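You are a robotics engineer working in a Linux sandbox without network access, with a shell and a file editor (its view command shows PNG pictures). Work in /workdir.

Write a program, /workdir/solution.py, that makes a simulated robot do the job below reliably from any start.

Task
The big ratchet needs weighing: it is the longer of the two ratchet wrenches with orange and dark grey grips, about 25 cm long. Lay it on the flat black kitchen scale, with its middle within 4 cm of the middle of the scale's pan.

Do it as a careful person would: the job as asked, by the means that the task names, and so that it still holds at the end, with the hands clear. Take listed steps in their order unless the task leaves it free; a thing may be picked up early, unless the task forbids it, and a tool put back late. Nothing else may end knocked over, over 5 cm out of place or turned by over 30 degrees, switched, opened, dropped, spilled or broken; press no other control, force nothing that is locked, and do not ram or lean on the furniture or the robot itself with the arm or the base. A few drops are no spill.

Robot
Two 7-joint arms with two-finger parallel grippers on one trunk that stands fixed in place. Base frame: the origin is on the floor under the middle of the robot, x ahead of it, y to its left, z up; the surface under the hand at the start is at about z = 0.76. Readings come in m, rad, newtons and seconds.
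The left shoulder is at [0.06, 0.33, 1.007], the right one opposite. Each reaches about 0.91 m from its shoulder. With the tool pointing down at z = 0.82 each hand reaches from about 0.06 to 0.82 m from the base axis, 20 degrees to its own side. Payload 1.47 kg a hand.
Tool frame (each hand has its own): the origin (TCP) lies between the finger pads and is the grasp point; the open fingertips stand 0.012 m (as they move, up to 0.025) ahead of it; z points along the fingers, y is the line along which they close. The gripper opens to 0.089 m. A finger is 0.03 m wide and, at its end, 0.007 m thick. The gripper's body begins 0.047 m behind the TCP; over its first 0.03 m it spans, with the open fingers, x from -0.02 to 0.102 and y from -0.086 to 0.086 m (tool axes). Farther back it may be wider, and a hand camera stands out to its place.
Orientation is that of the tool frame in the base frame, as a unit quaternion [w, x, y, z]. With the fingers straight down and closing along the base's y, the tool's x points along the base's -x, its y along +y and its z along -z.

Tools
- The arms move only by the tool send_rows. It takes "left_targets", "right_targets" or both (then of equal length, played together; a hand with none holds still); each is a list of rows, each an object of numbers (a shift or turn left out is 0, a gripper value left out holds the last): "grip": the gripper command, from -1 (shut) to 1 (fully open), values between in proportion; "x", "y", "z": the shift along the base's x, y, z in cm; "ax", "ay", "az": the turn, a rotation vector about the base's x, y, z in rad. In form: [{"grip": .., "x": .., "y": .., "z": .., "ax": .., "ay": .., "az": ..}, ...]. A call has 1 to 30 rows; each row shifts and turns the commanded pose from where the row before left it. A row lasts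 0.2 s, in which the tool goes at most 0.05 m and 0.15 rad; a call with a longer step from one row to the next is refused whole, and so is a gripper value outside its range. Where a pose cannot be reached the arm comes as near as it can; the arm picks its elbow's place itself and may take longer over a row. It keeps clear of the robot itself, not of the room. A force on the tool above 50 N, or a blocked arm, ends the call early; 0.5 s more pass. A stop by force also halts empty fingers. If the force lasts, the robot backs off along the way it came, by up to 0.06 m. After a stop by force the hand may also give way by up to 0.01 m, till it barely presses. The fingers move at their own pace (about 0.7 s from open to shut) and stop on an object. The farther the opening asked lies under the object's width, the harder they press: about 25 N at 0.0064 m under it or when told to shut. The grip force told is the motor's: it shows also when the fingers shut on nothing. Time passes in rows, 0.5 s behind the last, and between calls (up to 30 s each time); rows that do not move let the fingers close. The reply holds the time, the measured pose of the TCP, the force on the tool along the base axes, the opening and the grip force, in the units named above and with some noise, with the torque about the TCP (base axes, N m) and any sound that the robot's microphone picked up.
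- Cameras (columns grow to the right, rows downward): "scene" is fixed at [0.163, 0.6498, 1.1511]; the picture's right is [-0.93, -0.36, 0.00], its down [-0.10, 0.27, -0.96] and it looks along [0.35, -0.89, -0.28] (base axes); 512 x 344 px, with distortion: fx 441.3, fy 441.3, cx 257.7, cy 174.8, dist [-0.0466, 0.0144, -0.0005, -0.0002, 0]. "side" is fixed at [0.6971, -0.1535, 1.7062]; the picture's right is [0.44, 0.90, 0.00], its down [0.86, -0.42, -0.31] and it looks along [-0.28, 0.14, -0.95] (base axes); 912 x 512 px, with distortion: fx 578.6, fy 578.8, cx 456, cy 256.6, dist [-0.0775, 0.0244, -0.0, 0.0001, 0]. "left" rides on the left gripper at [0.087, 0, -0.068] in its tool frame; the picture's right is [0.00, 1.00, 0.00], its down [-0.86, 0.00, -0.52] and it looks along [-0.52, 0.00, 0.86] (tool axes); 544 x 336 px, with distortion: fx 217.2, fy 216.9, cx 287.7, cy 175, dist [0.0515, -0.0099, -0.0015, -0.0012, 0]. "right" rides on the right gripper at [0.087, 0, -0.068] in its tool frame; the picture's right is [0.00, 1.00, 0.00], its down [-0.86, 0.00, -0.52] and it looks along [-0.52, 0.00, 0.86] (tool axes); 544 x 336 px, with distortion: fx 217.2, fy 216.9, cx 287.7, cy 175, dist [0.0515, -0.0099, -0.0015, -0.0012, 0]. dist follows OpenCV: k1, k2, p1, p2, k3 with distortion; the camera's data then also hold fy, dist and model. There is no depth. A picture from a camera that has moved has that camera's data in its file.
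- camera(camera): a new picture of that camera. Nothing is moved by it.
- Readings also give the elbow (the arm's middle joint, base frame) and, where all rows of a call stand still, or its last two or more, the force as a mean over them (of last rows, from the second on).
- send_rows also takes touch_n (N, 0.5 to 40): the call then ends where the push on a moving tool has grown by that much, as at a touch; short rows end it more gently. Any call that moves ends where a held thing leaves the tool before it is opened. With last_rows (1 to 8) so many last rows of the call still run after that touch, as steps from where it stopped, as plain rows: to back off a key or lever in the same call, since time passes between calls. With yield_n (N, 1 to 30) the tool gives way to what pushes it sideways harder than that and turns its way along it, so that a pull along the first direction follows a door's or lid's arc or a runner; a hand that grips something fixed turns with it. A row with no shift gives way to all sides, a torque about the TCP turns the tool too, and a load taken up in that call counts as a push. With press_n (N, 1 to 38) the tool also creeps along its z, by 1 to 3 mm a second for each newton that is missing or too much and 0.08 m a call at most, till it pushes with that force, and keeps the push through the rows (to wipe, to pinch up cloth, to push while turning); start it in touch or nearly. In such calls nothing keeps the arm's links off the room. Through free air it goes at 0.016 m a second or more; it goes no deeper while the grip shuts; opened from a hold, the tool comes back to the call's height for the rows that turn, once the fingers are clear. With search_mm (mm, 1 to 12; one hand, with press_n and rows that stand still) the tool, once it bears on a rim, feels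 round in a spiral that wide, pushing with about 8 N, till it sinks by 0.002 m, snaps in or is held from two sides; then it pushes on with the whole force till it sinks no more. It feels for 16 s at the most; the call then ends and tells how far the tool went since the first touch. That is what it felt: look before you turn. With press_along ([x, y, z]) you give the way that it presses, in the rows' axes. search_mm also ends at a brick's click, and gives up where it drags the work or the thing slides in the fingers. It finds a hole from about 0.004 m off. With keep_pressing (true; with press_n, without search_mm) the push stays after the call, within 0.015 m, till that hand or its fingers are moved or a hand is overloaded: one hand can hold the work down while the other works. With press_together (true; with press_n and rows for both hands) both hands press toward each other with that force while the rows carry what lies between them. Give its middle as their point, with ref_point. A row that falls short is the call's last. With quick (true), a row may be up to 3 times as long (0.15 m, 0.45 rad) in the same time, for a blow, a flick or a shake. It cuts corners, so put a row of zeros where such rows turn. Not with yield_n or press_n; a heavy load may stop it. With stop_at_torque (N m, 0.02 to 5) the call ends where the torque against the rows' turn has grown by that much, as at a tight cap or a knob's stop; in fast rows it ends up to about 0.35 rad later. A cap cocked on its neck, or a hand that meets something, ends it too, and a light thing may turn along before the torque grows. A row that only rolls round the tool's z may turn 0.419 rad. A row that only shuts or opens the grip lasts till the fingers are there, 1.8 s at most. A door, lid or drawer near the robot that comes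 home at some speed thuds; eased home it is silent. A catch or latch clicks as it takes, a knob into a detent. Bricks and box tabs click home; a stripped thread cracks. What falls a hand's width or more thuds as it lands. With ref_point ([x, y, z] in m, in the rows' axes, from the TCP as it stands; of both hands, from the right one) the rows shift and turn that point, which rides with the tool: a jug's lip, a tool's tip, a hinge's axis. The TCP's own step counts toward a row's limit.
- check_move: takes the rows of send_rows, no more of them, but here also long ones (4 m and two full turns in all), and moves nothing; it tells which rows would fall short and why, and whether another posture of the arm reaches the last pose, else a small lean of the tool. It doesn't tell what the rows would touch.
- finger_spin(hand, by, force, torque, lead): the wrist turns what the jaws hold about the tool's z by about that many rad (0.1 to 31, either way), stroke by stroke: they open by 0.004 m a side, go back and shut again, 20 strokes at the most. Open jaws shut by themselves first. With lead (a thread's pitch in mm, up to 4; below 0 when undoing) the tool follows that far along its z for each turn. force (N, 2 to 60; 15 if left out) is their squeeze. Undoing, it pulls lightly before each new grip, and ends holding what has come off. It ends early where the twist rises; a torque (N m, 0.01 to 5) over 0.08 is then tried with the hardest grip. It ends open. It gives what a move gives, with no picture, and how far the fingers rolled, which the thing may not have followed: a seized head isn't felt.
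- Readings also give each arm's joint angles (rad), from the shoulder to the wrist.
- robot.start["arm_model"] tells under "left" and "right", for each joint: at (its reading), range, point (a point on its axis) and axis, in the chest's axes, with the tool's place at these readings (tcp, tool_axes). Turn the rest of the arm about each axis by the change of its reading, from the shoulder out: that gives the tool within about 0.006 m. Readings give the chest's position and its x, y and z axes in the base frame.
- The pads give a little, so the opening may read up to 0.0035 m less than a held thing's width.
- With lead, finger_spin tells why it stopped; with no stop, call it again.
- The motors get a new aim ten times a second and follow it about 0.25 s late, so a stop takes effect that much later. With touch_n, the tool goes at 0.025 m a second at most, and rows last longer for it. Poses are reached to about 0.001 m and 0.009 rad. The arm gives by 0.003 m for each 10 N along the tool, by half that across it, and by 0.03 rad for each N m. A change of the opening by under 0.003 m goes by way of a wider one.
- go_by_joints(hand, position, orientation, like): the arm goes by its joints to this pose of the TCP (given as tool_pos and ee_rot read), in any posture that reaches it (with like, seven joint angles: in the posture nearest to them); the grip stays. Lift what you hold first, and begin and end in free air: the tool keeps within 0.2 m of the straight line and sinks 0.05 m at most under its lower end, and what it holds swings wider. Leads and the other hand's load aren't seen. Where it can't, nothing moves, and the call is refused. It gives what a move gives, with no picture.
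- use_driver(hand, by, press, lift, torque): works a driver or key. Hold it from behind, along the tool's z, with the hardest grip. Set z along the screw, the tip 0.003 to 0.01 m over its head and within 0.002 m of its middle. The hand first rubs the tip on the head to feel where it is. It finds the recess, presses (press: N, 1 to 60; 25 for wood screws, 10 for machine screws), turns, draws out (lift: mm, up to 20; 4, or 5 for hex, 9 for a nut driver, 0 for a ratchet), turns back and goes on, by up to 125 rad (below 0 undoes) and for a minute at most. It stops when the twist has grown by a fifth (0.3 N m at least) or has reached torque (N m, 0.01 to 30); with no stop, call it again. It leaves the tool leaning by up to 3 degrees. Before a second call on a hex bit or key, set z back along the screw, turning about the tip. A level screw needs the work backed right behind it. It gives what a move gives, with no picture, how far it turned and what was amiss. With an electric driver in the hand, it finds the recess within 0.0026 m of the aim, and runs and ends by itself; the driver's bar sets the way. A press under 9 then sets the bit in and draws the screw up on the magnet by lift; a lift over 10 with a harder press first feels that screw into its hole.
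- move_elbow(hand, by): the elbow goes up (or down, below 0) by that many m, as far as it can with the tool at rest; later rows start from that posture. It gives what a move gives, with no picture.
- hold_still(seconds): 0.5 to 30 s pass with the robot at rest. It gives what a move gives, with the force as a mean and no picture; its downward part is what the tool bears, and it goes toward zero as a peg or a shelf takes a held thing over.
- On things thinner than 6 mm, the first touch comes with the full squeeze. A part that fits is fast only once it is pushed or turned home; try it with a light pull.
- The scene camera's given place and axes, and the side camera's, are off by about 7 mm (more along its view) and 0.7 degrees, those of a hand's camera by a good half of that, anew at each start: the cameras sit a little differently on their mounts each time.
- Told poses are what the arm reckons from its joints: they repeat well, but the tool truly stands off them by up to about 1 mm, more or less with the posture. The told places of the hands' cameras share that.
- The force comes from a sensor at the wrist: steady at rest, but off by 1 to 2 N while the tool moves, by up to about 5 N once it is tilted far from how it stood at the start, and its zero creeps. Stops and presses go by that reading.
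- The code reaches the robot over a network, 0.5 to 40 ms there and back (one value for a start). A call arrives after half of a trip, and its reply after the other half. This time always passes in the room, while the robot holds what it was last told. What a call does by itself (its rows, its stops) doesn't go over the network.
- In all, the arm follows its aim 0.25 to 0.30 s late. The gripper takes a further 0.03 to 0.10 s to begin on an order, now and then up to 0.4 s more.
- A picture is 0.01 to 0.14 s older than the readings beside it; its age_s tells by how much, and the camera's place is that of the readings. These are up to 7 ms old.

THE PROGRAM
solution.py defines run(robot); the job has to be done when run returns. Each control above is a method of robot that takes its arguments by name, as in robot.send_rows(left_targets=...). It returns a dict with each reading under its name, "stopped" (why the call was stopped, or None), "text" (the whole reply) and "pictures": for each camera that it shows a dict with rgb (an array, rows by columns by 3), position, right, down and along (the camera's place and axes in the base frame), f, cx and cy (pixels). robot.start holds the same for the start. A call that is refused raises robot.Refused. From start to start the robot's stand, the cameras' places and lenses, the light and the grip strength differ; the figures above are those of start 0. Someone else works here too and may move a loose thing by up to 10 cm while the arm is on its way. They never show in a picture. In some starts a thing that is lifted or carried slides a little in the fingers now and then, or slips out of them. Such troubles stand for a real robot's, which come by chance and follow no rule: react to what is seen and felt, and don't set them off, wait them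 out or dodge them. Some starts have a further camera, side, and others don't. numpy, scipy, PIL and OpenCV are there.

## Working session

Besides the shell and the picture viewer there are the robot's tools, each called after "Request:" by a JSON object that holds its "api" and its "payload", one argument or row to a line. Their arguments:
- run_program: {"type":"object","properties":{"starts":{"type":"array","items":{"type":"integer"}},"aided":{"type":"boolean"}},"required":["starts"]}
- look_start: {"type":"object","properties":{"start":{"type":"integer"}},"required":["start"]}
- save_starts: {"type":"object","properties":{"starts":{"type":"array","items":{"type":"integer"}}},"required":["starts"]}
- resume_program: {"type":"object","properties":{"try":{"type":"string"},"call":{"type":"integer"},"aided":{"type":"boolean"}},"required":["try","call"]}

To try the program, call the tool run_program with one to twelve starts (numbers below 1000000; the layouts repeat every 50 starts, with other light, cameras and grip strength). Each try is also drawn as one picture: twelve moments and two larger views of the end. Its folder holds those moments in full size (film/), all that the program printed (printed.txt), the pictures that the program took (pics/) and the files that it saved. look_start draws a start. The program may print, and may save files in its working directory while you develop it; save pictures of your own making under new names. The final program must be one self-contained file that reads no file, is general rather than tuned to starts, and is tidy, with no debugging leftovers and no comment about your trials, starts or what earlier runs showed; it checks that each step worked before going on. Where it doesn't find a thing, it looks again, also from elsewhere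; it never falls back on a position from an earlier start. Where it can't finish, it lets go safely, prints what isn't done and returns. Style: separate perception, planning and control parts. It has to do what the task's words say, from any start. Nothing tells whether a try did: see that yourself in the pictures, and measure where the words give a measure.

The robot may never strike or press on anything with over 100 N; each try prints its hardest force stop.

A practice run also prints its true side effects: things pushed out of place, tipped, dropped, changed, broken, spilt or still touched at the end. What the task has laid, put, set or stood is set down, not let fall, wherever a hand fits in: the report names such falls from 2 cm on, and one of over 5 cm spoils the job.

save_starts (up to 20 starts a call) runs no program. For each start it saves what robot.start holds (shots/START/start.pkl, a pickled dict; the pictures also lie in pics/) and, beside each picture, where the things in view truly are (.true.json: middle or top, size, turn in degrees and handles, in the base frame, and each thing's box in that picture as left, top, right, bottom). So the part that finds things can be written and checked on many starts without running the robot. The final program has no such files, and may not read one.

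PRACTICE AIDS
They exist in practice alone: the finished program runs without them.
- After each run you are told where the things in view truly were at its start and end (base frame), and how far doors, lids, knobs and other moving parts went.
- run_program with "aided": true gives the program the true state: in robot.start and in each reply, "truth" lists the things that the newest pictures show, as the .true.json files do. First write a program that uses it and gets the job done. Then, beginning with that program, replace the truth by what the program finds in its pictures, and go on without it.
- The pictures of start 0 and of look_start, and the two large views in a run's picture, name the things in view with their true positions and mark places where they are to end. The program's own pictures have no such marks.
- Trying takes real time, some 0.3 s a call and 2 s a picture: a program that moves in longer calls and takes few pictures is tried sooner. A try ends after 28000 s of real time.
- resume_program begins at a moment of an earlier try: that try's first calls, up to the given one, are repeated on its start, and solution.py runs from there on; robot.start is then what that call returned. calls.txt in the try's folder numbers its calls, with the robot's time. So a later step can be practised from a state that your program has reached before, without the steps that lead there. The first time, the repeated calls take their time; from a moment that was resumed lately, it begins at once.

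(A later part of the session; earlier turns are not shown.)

Request:
{"api": "run_program", "payload": {
  "starts": [8,21,24,35,13,14],
  "aided": true
}}

```text
start 8: the program ran to its end; ended at 71 s after 53 calls; force stops 0; side effects: none; picture: runs/006_start8/film.png
truly, at the start (base frame, m): big ratchet middle [0.663, 0.106, 0.778], turned 177.0 degrees; kitchen scale pan top [0.388, -0.11, 0.778], turned -90.0 degrees; kitchen scale middle [0.37, -0.11, 0.769], turned -90.0 degrees; kitchen scale tare button middle [0.284, -0.165, 0.779], slid to -0.0 (shut 0.0, open 0.002); bit case catch middle [0.606, -0.155, 0.785], turned to -0.0 degrees (shut 0.0, open 25.0); bit case lid middle [0.632, -0.098, 0.772], turned to 180.0 degrees (shut 0.0, open 180.0); long spline bit middle [0.568, 0.028, 0.774], turned -102.0 degrees; long spline bit middle [0.583, 0.025, 0.774], turned -102.0 degrees; long hex bit middle [0.598, 0.023, 0.774], turned -102.0 degrees; long hex bit middle [0.614, 0.019, 0.774], turned -102.0 degrees; long star bit middle [0.651, 0.011, 0.774], turned -102.0 degrees; short hex bit middle [0.681, -0.019, 0.774], turned -102.0 degrees; long star bit middle [0.668, 0.008, 0.774], turned -102.0 degrees; bit case middle [0.656, 0.016, 0.77], turned -102.0 degrees; short hex bit middle [0.697, -0.022, 0.774], turned -102.0 degrees; cover bolt middle [0.75, -0.286, 0.818], turned -90.0 degrees
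truly, at the end (base frame, m): big ratchet middle [0.373, -0.099, 0.796], turned 151.0 degrees; kitchen scale pan top [0.388, -0.11, 0.778], turned -90.0 degrees; big ratchet reverse lever middle [0.45, -0.126, 0.796], turned to 25.0 degrees (shut -25.0, open 25.0); kitchen scale middle [0.37, -0.11, 0.769], turned -90.0 degrees; long spline bit middle [0.568, 0.028, 0.774], turned -102.0 degrees; big ratchet release button middle [0.471, -0.139, 0.797], slid to -0.0 (shut 0.0, open 0.003); long spline bit middle [0.583, 0.025, 0.774], turned -102.0 degrees; long hex bit middle [0.598, 0.023, 0.774], turned -102.0 degrees; spinner handle middle [0.585, 0.206, 0.772], turned 100.0 degrees; large socket middle [0.452, -0.175, 0.797], turned 151.0 degrees; long hex bit middle [0.614, 0.019, 0.774], turned -102.0 degrees; kitchen scale tare button middle [0.284, -0.165, 0.779], slid to -0.0 (shut 0.0, open 0.002); long star bit middle [0.651, 0.011, 0.774], turned -102.0 degrees; loose bolt middle [0.537, -0.487, 0.768], turned 68.0 degrees; small ratchet middle [0.649, 0.154, 0.771], turned -164.0 degrees; bit case middle [0.656, 0.016, 0.77], turned -102.0 degrees
truly, parts that move: kitchen scale tare button slides from 0 (shut) to 2 (open) mm: -0 at the start, -0 to -0 on the way, -0 at the end; bit case catch turns from 0 (shut) to 25 (open) degrees: -0 at the start, -0 to -0 on the way, -0 at the end; bit case lid turns from 0 (shut) to 180 (open) degrees: 180 at the start, 180 to 180 on the way, 180 at the end; big ratchet reverse lever turns from -25 (shut) to 25 (open) degrees: 25 at the start, 25 to 25 on the way, 25 at the end; big ratchet release button slides from 0 (shut) to 3 (open) mm: -0 at the start, -0 to -0 on the way, -0 at the end; small ratchet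 reverse lever turns from -25 (shut) to 25 (open) degrees: 25 at the start, 25 to 25 on the way, 25 at the end; small ratchet release button slides from 0 (shut) to 3 (open) mm: -0 at the start, -0 to -0 on the way, -0 at the end; small ratchet drive turns from 0 (shut) to 360 (open) degrees: 0 at the start, 0 to 0 on the way, 0 at the end
[ 0.841 -0.274 -0.454  2.128  0.063  1.676 -2.723] [ 1.456 -0.527 -0.963  2.136 -0.161  1.71  -2.485]
mode 0 {'name': 'big ratchet', 'centre': [0.399, 0.035, 0.778], 'size': [0.25, 0.039, 0.033], 'yaw': 164.0, 'tilt': 90, 'foot_top_z': [0.756, 0.799]}
w 0.0165

start 21: the program ran to its end; ended at 72 s after 54 calls; force stops 0; side effects: none; picture: runs/006_start21/film.png
truly, at the start (base frame, m): big ratchet middle [0.663, 0.056, 0.778], turned 177.0 degrees; kitchen scale pan top [0.388, -0.16, 0.778], turned -90.0 degrees; bit case catch middle [0.606, -0.205, 0.785], turned to -0.0 degrees (shut 0.0, open 25.0); cover bolt middle [0.75, -0.336, 0.818], turned -90.0 degrees; spinner handle middle [0.585, 0.156, 0.772], turned 100.0 degrees; bit case lid middle [0.632, -0.148, 0.772], turned to 180.0 degrees (shut 0.0, open 180.0); cover bolt middle [0.75, -0.384, 0.818], turned -90.0 degrees; pressure screw middle [0.741, -0.36, 0.792], turned to 0.0 degrees (shut 0.0, open 720.0); cover bolt middle [0.792, -0.312, 0.818], turned -90.0 degrees; filter plug middle [0.792, -0.29, 0.812], turned to 0.0 degrees (shut 0.0, open 720.0); domed cover middle [0.792, -0.36, 0.828], turned -90.0 degrees; paper towel roll middle [0.82, -0.161, 0.87], turned -50.0 degrees; worn sealing ring middle [0.592, 0.222, 0.769], turned -90.0 degrees; reducer cover middle [0.596, 0.221, 0.766], turned -90.0 degrees; test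 pump middle [0.745, -0.52, 0.941], slid to -0.0 (shut 0.0, open 0.055); long spline bit middle [0.568, -0.022, 0.774], turned -102.0 degrees
truly, at the end (base frame, m): big ratchet middle [0.37, -0.155, 0.796], turned 150.0 degrees; kitchen scale pan top [0.388, -0.16, 0.778], turned -90.0 degrees; kitchen scale middle [0.37, -0.16, 0.769], turned -90.0 degrees; big ratchet reverse lever middle [0.446, -0.184, 0.8], turned to 25.0 degrees (shut -25.0, open 25.0); long spline bit middle [0.568, -0.022, 0.774], turned -102.0 degrees; long spline bit middle [0.583, -0.025, 0.774], turned -102.0 degrees; big ratchet release button middle [0.467, -0.197, 0.801], slid to -0.0 (shut 0.0, open 0.003); long hex bit middle [0.598, -0.027, 0.774], turned -102.0 degrees; spinner handle middle [0.585, 0.156, 0.772], turned 100.0 degrees; big ratchet drive middle [0.454, -0.221, 0.796], turned to -0.4 degrees (shut 0.0, open 360.0); long hex bit middle [0.614, -0.031, 0.774], turned -102.0 degrees; large socket middle [0.448, -0.232, 0.793], turned 151.0 degrees; kitchen scale tare button middle [0.284, -0.215, 0.779], slid to -0.0 (shut 0.0, open 0.002); long star bit middle [0.651, -0.039, 0.774], turned -102.0 degrees; loose bolt middle [0.537, -0.537, 0.768], turned 68.0 degrees; small ratchet middle [0.649, 0.104, 0.771], turned -164.0 degrees
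truly, parts that move: bit case catch turns from 0 (shut) to 25 (open) degrees: -0 at the start, -0 to -0 on the way, -0 at the end; bit case lid turns from 0 (shut) to 180 (open) degrees: 180 at the start, 180 to 180 on the way, 180 at the end; pressure screw turns from 0 (shut) to 720 (open) degrees: 0 at the start, 0 to 0 on the way, 0 at the end; filter plug turns from 0 (shut) to 720 (open) degrees: 0 at the start, 0 to 0 on the way, 0 at the end; test pump slides from 0 (shut) to 55 (open) mm: -0 at the start, -0 to -0 on the way, -0 at the end; kitchen scale tare button slides from 0 (shut) to 2 (open) mm: -0 at the start, -0 to -0 on the way, -0 at the end; small ratchet drive turns from 0 (shut) to 360 (open) degrees: 0 at the start, 0 to 0 on the way, 0 at the end; big ratchet reverse lever turns from -25 (shut) to 25 (open) degrees: 25 at the start, 25 to 25 on the way, 25 at the end
[ 0.845 -0.276 -0.457  2.126  0.061  1.677 -2.721] [ 1.332 -0.456 -0.885  2.14  -0.106  1.696 -2.564]
mode 0 {'name': 'big ratchet', 'centre': [0.394, -0.016, 0.778], 'size': [0.25, 0.039, 0.033], 'yaw': 163.0, 'tilt': 81, 'foot_top_z': [0.753, 0.803]}
w 0.0165

start 24: the program ran to its end; ended at 70 s after 54 calls; force stops 0; side effects: none; picture: runs/006_start24/film.png
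truly, at the start (base frame, m): big ratchet middle [0.663, 0.056, 0.778], turned 177.0 degrees; kitchen scale pan top [0.388, -0.16, 0.778], turned -90.0 degrees; spinner handle middle [0.585, 0.156, 0.772], turned 100.0 degrees; worn sealing ring middle [0.592, 0.222, 0.769], turned -90.0 degrees; reducer cover middle [0.596, 0.221, 0.766], turned -90.0 degrees; bit case catch middle [0.606, -0.205, 0.785], turned to -0.0 degrees (shut 0.0, open 25.0); reducer body middle [0.597, 0.312, 0.783], turned -90.0 degrees; small ratchet middle [0.649, 0.104, 0.771], turned -164.0 degrees; small socket middle [0.667, 0.169, 0.766], turned 100.0 degrees; kitchen scale middle [0.37, -0.16, 0.769], turned -90.0 degrees; sheet of squared paper middle [0.652, 0.266, 0.76], its own corners [[0.549, 0.431, 0.76], [0.549, 0.101, 0.76], [0.755, 0.101, 0.76], [0.755, 0.431, 0.76]], 100% lying open; small ratchet reverse lever middle [0.689, 0.124, 0.774], turned to 25.0 degrees (shut -25.0, open 25.0); small ratchet release button middle [0.704, 0.127, 0.775], slid to -0.0 (shut 0.0, open 0.003); valve housing middle [0.707, 0.265, 0.793], turned -90.0 degrees; bit case lid middle [0.632, -0.148, 0.772], turned to 180.0 degrees (shut 0.0, open 180.0); kitchen scale tare button middle [0.284, -0.215, 0.779], slid to -0.0 (shut 0.0, open 0.002)
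truly, at the end (base frame, m): big ratchet middle [0.372, -0.149, 0.796], turned 151.0 degrees; kitchen scale pan top [0.388, -0.16, 0.778], turned -90.0 degrees; kitchen scale middle [0.37, -0.16, 0.769], turned -90.0 degrees; long spline bit middle [0.568, -0.022, 0.774], turned -102.0 degrees; large socket middle [0.479, -0.175, 0.793], turned 151.0 degrees; big ratchet reverse lever middle [0.437, -0.199, 0.802], turned to 25.0 degrees (shut -25.0, open 25.0); big ratchet drive middle [0.473, -0.186, 0.796], turned to -0.0 degrees (shut 0.0, open 360.0); long spline bit middle [0.583, -0.025, 0.774], turned -102.0 degrees; big ratchet release button middle [0.459, -0.21, 0.801], slid to -0.0 (shut 0.0, open 0.003); long hex bit middle [0.598, -0.027, 0.774], turned -102.0 degrees; spinner handle middle [0.585, 0.156, 0.772], turned 100.0 degrees; long hex bit middle [0.614, -0.031, 0.774], turned -102.0 degrees; kitchen scale tare button middle [0.284, -0.215, 0.779], slid to -0.0 (shut 0.0, open 0.002); loose bolt middle [0.537, -0.537, 0.768], turned 68.0 degrees; long star bit middle [0.651, -0.039, 0.774], turned -102.0 degrees; small ratchet middle [0.649, 0.104, 0.771], turned -164.0 degrees
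truly, parts that move: bit case catch turns from 0 (shut) to 25 (open) degrees: -0 at the start, -0 to -0 on the way, -0 at the end; small ratchet reverse lever turns from -25 (shut) to 25 (open) degrees: 25 at the start, 25 to 25 on the way, 25 at the end; small ratchet release button slides from 0 (shut) to 3 (open) mm: -0 at the start, -0 to -0 on the way, -0 at the end; bit case lid turns from 0 (shut) to 180 (open) degrees: 180 at the start, 180 to 180 on the way, 180 at the end; kitchen scale tare button slides from 0 (shut) to 2 (open) mm: -0 at the start, -0 to -0 on the way, -0 at the end; big ratchet reverse lever turns from -25 (shut) to 25 (open) degrees: 25 at the start, 25 to 25 on the way, 25 at the end; small ratchet drive turns from 0 (shut) to 360 (open) degrees: 0 at the start, 0 to 0 on the way, 0 at the end; big ratchet release button slides from 0 (shut) to 3 (open) mm: -0 at the start, -0 to -0 on the way, -0 at the end
[ 0.85  -0.286 -0.461  2.133  0.058  1.67  -2.716] [ 1.321 -0.459 -0.871  2.145 -0.112  1.693 -2.56 ]
mode 2 {'name': 'big ratchet', 'centre': [0.421, -0.002, 0.778], 'size': [0.25, 0.039, 0.033], 'yaw': 164.0, 'tilt': 101, 'foot_top_z': [0.753, 0.804]}
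w 0.016

start 35: the program ran to its end; ended at 66 s after 54 calls; force stops 0; side effects: none; picture: runs/006_start35/film.png
truly, at the start (base frame, m): big ratchet middle [0.663, 0.156, 0.778], turned 177.0 degrees; kitchen scale pan top [0.388, -0.06, 0.778], turned -90.0 degrees; worn sealing ring middle [0.592, 0.322, 0.769], turned -90.0 degrees; spinner handle middle [0.585, 0.256, 0.772], turned 100.0 degrees; reducer cover middle [0.596, 0.321, 0.766], turned -90.0 degrees; reducer body middle [0.597, 0.412, 0.783], turned -90.0 degrees; sheet of squared paper middle [0.652, 0.366, 0.76], its own corners [[0.549, 0.531, 0.76], [0.549, 0.201, 0.76], [0.755, 0.201, 0.76], [0.755, 0.531, 0.76]], 100% lying open; small socket middle [0.667, 0.269, 0.766], turned 100.0 degrees; small ratchet middle [0.649, 0.204, 0.771], turned -164.0 degrees; valve housing middle [0.707, 0.365, 0.793], turned -90.0 degrees; small ratchet reverse lever middle [0.689, 0.224, 0.774], turned to 25.0 degrees (shut -25.0, open 25.0); kitchen scale middle [0.37, -0.06, 0.769], turned -90.0 degrees; star bit socket middle [0.712, 0.199, 0.769], turned -164.0 degrees; flat screwdriver middle [0.726, 0.28, 0.771], turned 48.0 degrees; jar lid middle [0.809, 0.406, 0.88], turned -90.0 degrees; bit case catch middle [0.606, -0.105, 0.785], turned to -0.0 degrees (shut 0.0, open 25.0)
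truly, at the end (base frame, m): big ratchet middle [0.373, -0.049, 0.796], turned 152.0 degrees; kitchen scale pan top [0.388, -0.061, 0.778], turned -90.0 degrees; big ratchet reverse lever middle [0.45, -0.076, 0.8], turned to 25.0 degrees (shut -25.0, open 25.0); kitchen scale middle [0.37, -0.061, 0.769], turned -90.0 degrees; long spline bit middle [0.568, 0.078, 0.774], turned -102.0 degrees; big ratchet release button middle [0.471, -0.089, 0.801], slid to -0.0 (shut 0.0, open 0.003); long spline bit middle [0.583, 0.075, 0.774], turned -102.0 degrees; long hex bit middle [0.598, 0.073, 0.774], turned -102.0 degrees; spinner handle middle [0.585, 0.256, 0.772], turned 100.0 degrees; large socket middle [0.453, -0.124, 0.793], turned 152.0 degrees; long hex bit middle [0.614, 0.069, 0.774], turned -102.0 degrees; kitchen scale tare button middle [0.284, -0.116, 0.779], slid to -0.0 (shut 0.0, open 0.002); loose bolt middle [0.537, -0.437, 0.768], turned 68.0 degrees; long star bit middle [0.651, 0.061, 0.774], turned -102.0 degrees; small ratchet middle [0.649, 0.204, 0.771], turned -164.0 degrees; loose bolt middle [0.53, -0.463, 0.768], turned -21.0 degrees
truly, parts that move: small ratchet reverse lever turns from -25 (shut) to 25 (open) degrees: 25 at the start, 25 to 25 on the way, 25 at the end; bit case catch turns from 0 (shut) to 25 (open) degrees: -0 at the start, -0 to -0 on the way, -0 at the end; kitchen scale tare button slides from 0 (shut) to 2 (open) mm: -0 at the start, -0 to -0 on the way, -0 at the end; big ratchet reverse lever turns from -25 (shut) to 25 (open) degrees: 25 at the start, 25 to 25 on the way, 25 at the end; big ratchet release button slides from 0 (shut) to 3 (open) mm: -0 at the start, -0 to -0 on the way, -0 at the end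; small ratchet release button slides from 0 (shut) to 3 (open) mm: -0 at the start, -0 to -0 on the way, -0 at the end; small ratchet drive turns from 0 (shut) to 360 (open) degrees: 0 at the start, 0 to 0 on the way, 0 at the end; bit case lid turns from 0 (shut) to 180 (open) degrees: 180 at the start, 180 to 180 on the way, 180 at the end
[ 0.852 -0.283 -0.464  2.129  0.059  1.677 -2.717] [ 1.333 -0.459 -0.878  2.142 -0.113  1.698 -2.555]
mode 2 {'name': 'big ratchet', 'centre': [0.407, 0.043, 0.778], 'size': [0.25, 0.039, 0.033], 'yaw': 173.0, 'tilt': 101, 'foot_top_z': [0.753, 0.804]}
w 0.0164

start 13: the program ran to its end; ended at 69 s after 53 calls; force stops 0; side effects: none; picture: runs/006_start13/film.png
truly, at the start (base frame, m): big ratchet middle [0.663, 0.156, 0.778], turned 177.0 degrees; kitchen scale pan top [0.388, -0.06, 0.778], turned -90.0 degrees; spinner handle middle [0.585, 0.256, 0.772], turned 100.0 degrees; long spline bit middle [0.568, 0.078, 0.774], turned -102.0 degrees; kitchen scale tare button middle [0.284, -0.115, 0.779], slid to -0.0 (shut 0.0, open 0.002); kitchen scale middle [0.37, -0.06, 0.769], turned -90.0 degrees; long spline bit middle [0.583, 0.075, 0.774], turned -102.0 degrees; long hex bit middle [0.598, 0.073, 0.774], turned -102.0 degrees; worn sealing ring middle [0.592, 0.322, 0.769], turned -90.0 degrees; small ratchet middle [0.649, 0.204, 0.771], turned -164.0 degrees; reducer cover middle [0.596, 0.321, 0.766], turned -90.0 degrees; long hex bit middle [0.614, 0.069, 0.774], turned -102.0 degrees; long star bit middle [0.651, 0.061, 0.774], turned -102.0 degrees; small socket middle [0.667, 0.269, 0.766], turned 100.0 degrees; small ratchet reverse lever middle [0.689, 0.224, 0.774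], turned to 25.0 degrees (shut -25.0, open 25.0); bit case middle [0.657, 0.066, 0.77], turned -102.0 degrees
truly, at the end (base frame, m): big ratchet middle [0.373, -0.048, 0.795], turned 152.0 degrees; kitchen scale pan top [0.388, -0.06, 0.778], turned -90.0 degrees; kitchen scale middle [0.37, -0.06, 0.769], turned -90.0 degrees; large socket middle [0.466, -0.098, 0.824], turned 150.0 degrees; long spline bit middle [0.569, 0.078, 0.774], turned -102.0 degrees; long spline bit middle [0.583, 0.075, 0.774], turned -102.0 degrees; big ratchet reverse lever middle [0.443, -0.088, 0.782], turned to 25.0 degrees (shut -25.0, open 25.0); long hex bit middle [0.598, 0.073, 0.774], turned -102.0 degrees; long hex bit middle [0.614, 0.069, 0.774], turned -102.0 degrees; spinner handle middle [0.585, 0.262, 0.772], turned 90.0 degrees; kitchen scale tare button middle [0.284, -0.115, 0.779], slid to -0.0 (shut 0.0, open 0.002); long star bit middle [0.652, 0.061, 0.774], turned -102.0 degrees; loose bolt middle [0.537, -0.437, 0.768], turned 68.0 degrees; small ratchet middle [0.649, 0.204, 0.771], turned -164.0 degrees; bit case middle [0.657, 0.066, 0.77], turned -102.0 degrees; loose bolt middle [0.53, -0.463, 0.768], turned -21.0 degrees
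truly, parts that move: kitchen scale tare button slides from 0 (shut) to 2 (open) mm: -0 at the start, -0 to -0 on the way, -0 at the end; small ratchet reverse lever turns from -25 (shut) to 25 (open) degrees: 25 at the start, 25 to 25 on the way, 25 at the end; bit case catch turns from 0 (shut) to 25 (open) degrees: -0 at the start, -0 to -0 on the way, -0 at the end; small ratchet release button slides from 0 (shut) to 3 (open) mm: -0 at the start, -0 to -0 on the way, -0 at the end; big ratchet reverse lever turns from -25 (shut) to 25 (open) degrees: 25 at the start, 25 to 25 on the way, 25 at the end; small ratchet drive turns from 0 (shut) to 360 (open) degrees: 0 at the start, 0 to 0 on the way, 0 at the end; bit case lid turns from 0 (shut) to 180 (open) degrees: 180 at the start, 180 to 180 on the way, 180 at the end; big ratchet release button slides from 0 (shut) to 3 (open) mm: -0 at the start, -0 to -0 on the way, -0 at the end
[ 0.843 -0.278 -0.457  2.129  0.061  1.674 -2.723] [ 1.33  -0.457 -0.878  2.143 -0.112  1.695 -2.56 ]
mode 1 {'name': 'big ratchet', 'centre': [0.43, 0.103, 0.777], 'size': [0.25, 0.039, 0.033], 'yaw': -173.0, 'tilt': 0, 'foot_top_z': [0.76, 0.794]}
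w 0.0168

start 14: the program ran to its end; ended at 67 s after 54 calls; force stops 0; side effects: none; picture: runs/006_start14/film.png
truly, at the start (base frame, m): big ratchet middle [0.663, 0.106, 0.778], turned 177.0 degrees; kitchen scale pan top [0.388, -0.11, 0.778], turned -90.0 degrees; kitchen scale middle [0.37, -0.11, 0.769], turned -90.0 degrees; bit case catch middle [0.606, -0.155, 0.785], turned to -0.0 degrees (shut 0.0, open 25.0); bit case lid middle [0.632, -0.098, 0.772], turned to 180.0 degrees (shut 0.0, open 180.0); long spline bit middle [0.568, 0.028, 0.774], turned -102.0 degrees; long spline bit middle [0.583, 0.025, 0.774], turned -102.0 degrees; spinner handle middle [0.585, 0.206, 0.772], turned 100.0 degrees; long hex bit middle [0.598, 0.023, 0.774], turned -102.0 degrees; long hex bit middle [0.614, 0.019, 0.774], turned -102.0 degrees; long star bit middle [0.651, 0.011, 0.774], turned -102.0 degrees; worn sealing ring middle [0.592, 0.272, 0.769], turned -90.0 degrees; short hex bit middle [0.681, -0.019, 0.774], turned -102.0 degrees; reducer cover middle [0.596, 0.271, 0.766], turned -90.0 degrees; bit case middle [0.656, 0.016, 0.77], turned -102.0 degrees; long star bit middle [0.668, 0.008, 0.774], turned -102.0 degrees
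truly, at the end (base frame, m): big ratchet middle [0.371, -0.104, 0.796], turned 151.0 degrees; kitchen scale pan top [0.388, -0.11, 0.778], turned -90.0 degrees; kitchen scale middle [0.37, -0.11, 0.769], turned -90.0 degrees; big ratchet reverse lever middle [0.448, -0.131, 0.8], turned to 25.0 degrees (shut -25.0, open 25.0); long spline bit middle [0.568, 0.028, 0.774], turned -102.0 degrees; long spline bit middle [0.583, 0.025, 0.774], turned -102.0 degrees; big ratchet release button middle [0.469, -0.145, 0.801], slid to -0.0 (shut 0.0, open 0.003); long hex bit middle [0.598, 0.023, 0.774], turned -102.0 degrees; spinner handle middle [0.585, 0.206, 0.772], turned 100.0 degrees; long hex bit middle [0.614, 0.019, 0.774], turned -102.0 degrees; large socket middle [0.45, -0.18, 0.793], turned 151.0 degrees; kitchen scale tare button middle [0.284, -0.165, 0.779], slid to -0.0 (shut 0.0, open 0.002); long star bit middle [0.651, 0.011, 0.774], turned -102.0 degrees; loose bolt middle [0.537, -0.487, 0.768], turned 68.0 degrees; small ratchet middle [0.649, 0.154, 0.771], turned -164.0 degrees; bit case middle [0.656, 0.016, 0.77], turned -102.0 degrees
truly, parts that move: bit case catch turns from 0 (shut) to 25 (open) degrees: -0 at the start, -0 to -0 on the way, -0 at the end; bit case lid turns from 0 (shut) to 180 (open) degrees: 180 at the start, 180 to 180 on the way, 180 at the end; kitchen scale tare button slides from 0 (shut) to 2 (open) mm: -0 at the start, -0 to -0 on the way, -0 at the end; big ratchet reverse lever turns from -25 (shut) to 25 (open) degrees: 25 at the start, 25 to 25 on the way, 25 at the end; big ratchet release button slides from 0 (shut) to 3 (open) mm: -0 at the start, -0 to -0 on the way, -0 at the end; small ratchet reverse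 lever turns from -25 (shut) to 25 (open) degrees: 25 at the start, 25 to 25 on the way, 25 at the end; small ratchet release button slides from 0 (shut) to 3 (open) mm: -0 at the start, -0 to -0 on the way, -0 at the end; small ratchet drive turns from 0 (shut) to 360 (open) degrees: 0 at the start, 0 to 0 on the way, 0 at the end
[ 0.843 -0.279 -0.456  2.129  0.058  1.676 -2.724] [ 1.379 -0.48  -0.909  2.14  -0.129  1.703 -2.529]
mode 0 {'name': 'big ratchet', 'centre': [0.396, 0.032, 0.778], 'size': [0.25, 0.039, 0.033], 'yaw': 165.0, 'tilt': 84, 'foot_top_z': [0.754, 0.802]}
w 0.0164
```

```bash
cd /workdir; ls; ls dev; wc -l dev/*.py; cat dev/p1_head.py dev/p2_view.py
```

```text
dev
pics
runs
shots
solution.py
start0
collect.py
core.py
geo.py
harness.py
load.py
m_left.png
m_scene.png
m_side.png
mont.py
p1_head.py
p2_view.py
p3_ratchet.py
p5_plan.py
p6_hands.py
sheet.py
summ.py
t1.py
t2.py
z.png
   29 dev/collect.py
  336 dev/core.py
   23 dev/geo.py
   35 dev/harness.py
   27 dev/load.py
   10 dev/mont.py
   64 dev/p1_head.py
  106 dev/p2_view.py
  166 dev/p3_ratchet.py
   40 dev/p5_plan.py
  124 dev/p6_hands.py
   10 dev/sheet.py
   12 dev/summ.py
   16 dev/t1.py
    9 dev/t2.py
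 1007 total
"""Lay the big ratchet on the kitchen scale.

One hand carries the ratchet by its shaft while the other watches the scale.
Both things are found with the hand cameras, by fitting models of their shape.
The file has three parts: perception, planning and control.
"""
from dataclasses import dataclass, replace

import cv2
import numpy as np
from scipy.ndimage import map_coordinates
from scipy.optimize import least_squares
from scipy.spatial.transform import Rotation

# Lengths are in m, angles in rad and forces in N; places are in the base frame.
UP = np.array([0.0, 0.0, 1.0])
TABLE_Z = 0.76

# The gripper, in the tool frame.
FULL_OPENING = 0.089
FINGER_HALF_WIDTH = 0.015
FINGER_THICKNESS = 0.007
TIP_AHEAD_OPEN = 0.012
TIP_AHEAD_SHUT = 0.025

# The ratchet. Stations run along its axis, from its middle toward its head.
BUTT, COLLAR_BACK, COLLAR_FRONT, HEAD_END = -0.125, -0.031, -0.015, 0.125
GRIP_STATIONS = (-0.125, -0.123, -0.119, -0.110, -0.092, -0.072, -0.046, -0.028, -0.020, -0.015)
GRIP_RADII = (0.006, 0.009, 0.012, 0.0150, 0.0170, 0.0165, 0.0155, 0.0160, 0.0160, 0.0140)
PANEL_END, PANEL_HALF_ANGLE = -0.085, 0.62       # orange panels on two opposite faces
EYE_STATION, EYE_RADIUS = -0.116, 0.005          # orange hanging eye through those faces
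BELLY_STATION, DRIVE_STATION = -0.090, 0.106     # where grip and head bear on a surface
SOCKET_REACH = 0.045                             # from the axis to the end of the socket
AXIS_HEIGHT = 0.018                              # of the axis over what it lies on

# The scale, in its own frame: x from the display toward the far end of the plate.
PLATE_HALF, PLATE_CORNER = np.array([0.110, 0.085]), 0.018
PLATE_Z = TABLE_Z + 0.018
PAN_MIDDLE = np.array([0.018, 0.0])
DISPLAY_MIDDLE, DISPLAY_HALF = np.array([-0.086, 0.0]), np.array([0.014, 0.031])
TARE_BUTTON = np.array([-0.086, -0.055])


def ramp(value, low, high):
    """0 up to low, 1 from high on, linear between."""
    return np.clip((value - low) / (high - low), 0.0, 1.0)


def wrap(angle):
    return (angle + np.pi) % (2 * np.pi) - np.pi


def unit(vector):
    return vector / np.linalg.norm(vector, axis=-1, keepdims=True)


def direction(heading):
    return np.array([np.cos(heading), np.sin(heading), 0.0])


def turn_2d(angle):
    return np.array([[np.cos(angle), -np.sin(angle)], [np.sin(angle), np.cos(angle)]])


# ---------------------------------------------------------------------------
# Perception: hand-camera pictures
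# ---------------------------------------------------------------------------

def tip_ahead(opening):
    """How far the fingertips stand ahead of the TCP; they swing on an arc."""
    return TIP_AHEAD_SHUT - (TIP_AHEAD_SHUT - TIP_AHEAD_OPEN) * (opening / FULL_OPENING) ** 2


class View:
    """A hand camera's picture, with its geometry and colour classes."""

    def __init__(self, picture, tcp, tool_axes, opening, mount_shift=(0.0, 0.0, 0.0)):
        self.tcp, self.tool_axes, self.opening = tcp, tool_axes, opening
        self.position = np.asarray(picture["position"], float) + tool_axes @ mount_shift
        self.axes = np.array([picture["right"], picture["down"], picture["along"]], float)
        self.focal = np.array([picture["f"], picture.get("fy", picture["f"])], float)
        self.centre = np.array([picture["cx"], picture["cy"]], float)
        self.lens = np.asarray(picture.get("dist", np.zeros(5)), float)
        self.rgb = cv2.GaussianBlur(np.asarray(picture["rgb"], np.float32), (0, 0), 0.7)

        red, green, blue = cv2.split(self.rgb)
        hue = (green - blue) / np.maximum(red - blue, 1.0)
        self.orange = (ramp((red - green) / (red + green + blue + 150), 0.04, 0.19)
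                       * ramp(hue, 0.10, 0.20) * ramp(red, 60, 100))
        self.green = ramp((green - np.maximum(red, blue)) / (green + 20), 0.05, 0.13)
        pale = ramp(np.minimum(red, green), 90, 150)
        self.grey = (1 - self.orange) * (1 - np.maximum(self.green, pale))

        self.clear = np.zeros(red.shape, np.float32)
        self.clear[2:-2, 2:-2] = 1.0
        self._hide_fingers()

    def project(self, points):
        """Pixel places (column, row) of points; far outside for those not ahead of the camera."""
        local = (points - self.position) @ self.axes.T
        depth = np.maximum(local[..., 2], 1e-3)
        x, y = np.clip(local[..., 0] / depth, -2, 2), np.clip(local[..., 1] / depth, -2, 2)
        k1, k2, p1, p2, k3 = self.lens
        r2 = np.minimum(x * x + y * y, 3.0)
        gain = 1 + r2 * (k1 + r2 * (k2 + r2 * k3))
        bent = np.stack([x * gain + 2 * p1 * x * y + p2 * (r2 + 2 * x * x),
                         y * gain + 2 * p2 * x * y + p1 * (r2 + 2 * y * y)], -1)
        return np.where(local[..., 2:] > 1e-3, self.centre + self.focal * bent, -1e3)

    def on_level(self, pixels, height):
        """The points at this height that the pixels show."""
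        matrix = np.array([[self.focal[0], 0, self.centre[0]],
                           [0, self.focal[1], self.centre[1]], [0, 0, 1]])
        flat = cv2.undistortPoints(np.asarray(pixels, float).reshape(-1, 1, 2), matrix, self.lens)[:, 0]
        rays = np.column_stack([flat, np.ones(len(flat))]) @ self.axes
        rays = rays[rays[:, 2] < -0.2]
        return self.position + rays * ((height - self.position[2]) / rays[:, 2:])

    def from_tool(self, points):
        return self.tcp + np.asarray(points) @ self.tool_axes.T

    def hide(self, corners):
        """Mark as unusable what the convex body with these corners covers."""
        corners = corners[(corners - self.position) @ self.axes[2] > 0.01]
        if len(corners) >= 3:
            outline = cv2.convexHull(np.round(self.project(corners)).astype(np.int32))
            cv2.fillConvexPoly(self.clear, outline, 0.0)

    def _hide_fingers(self):
        inner, tip = self.opening / 2 - 0.002, tip_ahead(self.opening) + 0.003
        for side in (-1, 1):
            for thickness, front, back in ((0.014, tip, tip - 0.05), (0.030, tip - 0.035, tip - 0.06)):
                self.hide(self.from_tool([(x, side * y, z) for x in (-0.018, 0.019)
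                                          for y in (inner, inner + thickness) for z in (front, back)]))


def sample(layer, pixels, outside="constant"):
    return map_coordinates(layer, [pixels[..., 1], pixels[..., 0]], order=1, mode=outside)


def calibrate_mount(views):
    """How far a hand camera sits from its told place (tool axes), from its open fingers' outline.

    The views come from one camera, so the fingers stay put while the background changes.
    """
    view = views[0]
    shade = np.mean([np.log(v.rgb.max(axis=2) + 20) for v in views], axis=0)
    x, y, z = FINGER_HALF_WIDTH, view.opening / 2, tip_ahead(view.opening)
    chain = np.array([(x, y + FINGER_THICKNESS, z - 0.016), (x, y + FINGER_THICKNESS, z),
                      (x, y, z), (-x, y, z), (-x, y, z - 0.030)])
    points, normals = [], []
    for side in (-1, 1):
        corners = view.from_tool(chain * (1, side, 1))
        for start, end in zip(corners[:-1], corners[1:]):
            along = unit(view.project(end) - view.project(start))
            points.append(start + np.linspace(0.15, 0.85, 8)[:, None] * (end - start))
            normals.append(np.tile(side * np.array([-along[1], along[0]]), (8, 1)))
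    points, normals = np.concatenate(points), np.concatenate(normals)

    best, contrast = np.zeros(3), 0.0
    for step, count in ((0.0015, 7), (0.0004, 4)):
        ticks = np.arange(-count, count + 1) * step
        shifts = best + np.stack(np.meshgrid(ticks, ticks, ticks), -1).reshape(-1, 3)
        pixels = view.project(points - (shifts @ view.tool_axes.T)[:, None])
        rise = sample(shade, pixels + 1.5 * normals, "nearest") - sample(shade, pixels - 1.5 * normals, "nearest")
        scores = np.tanh(rise / 0.5).mean(axis=1)
        best, contrast = shifts[scores.argmax()], scores.max()
    return best if contrast > 0.3 else np.zeros(3)
```

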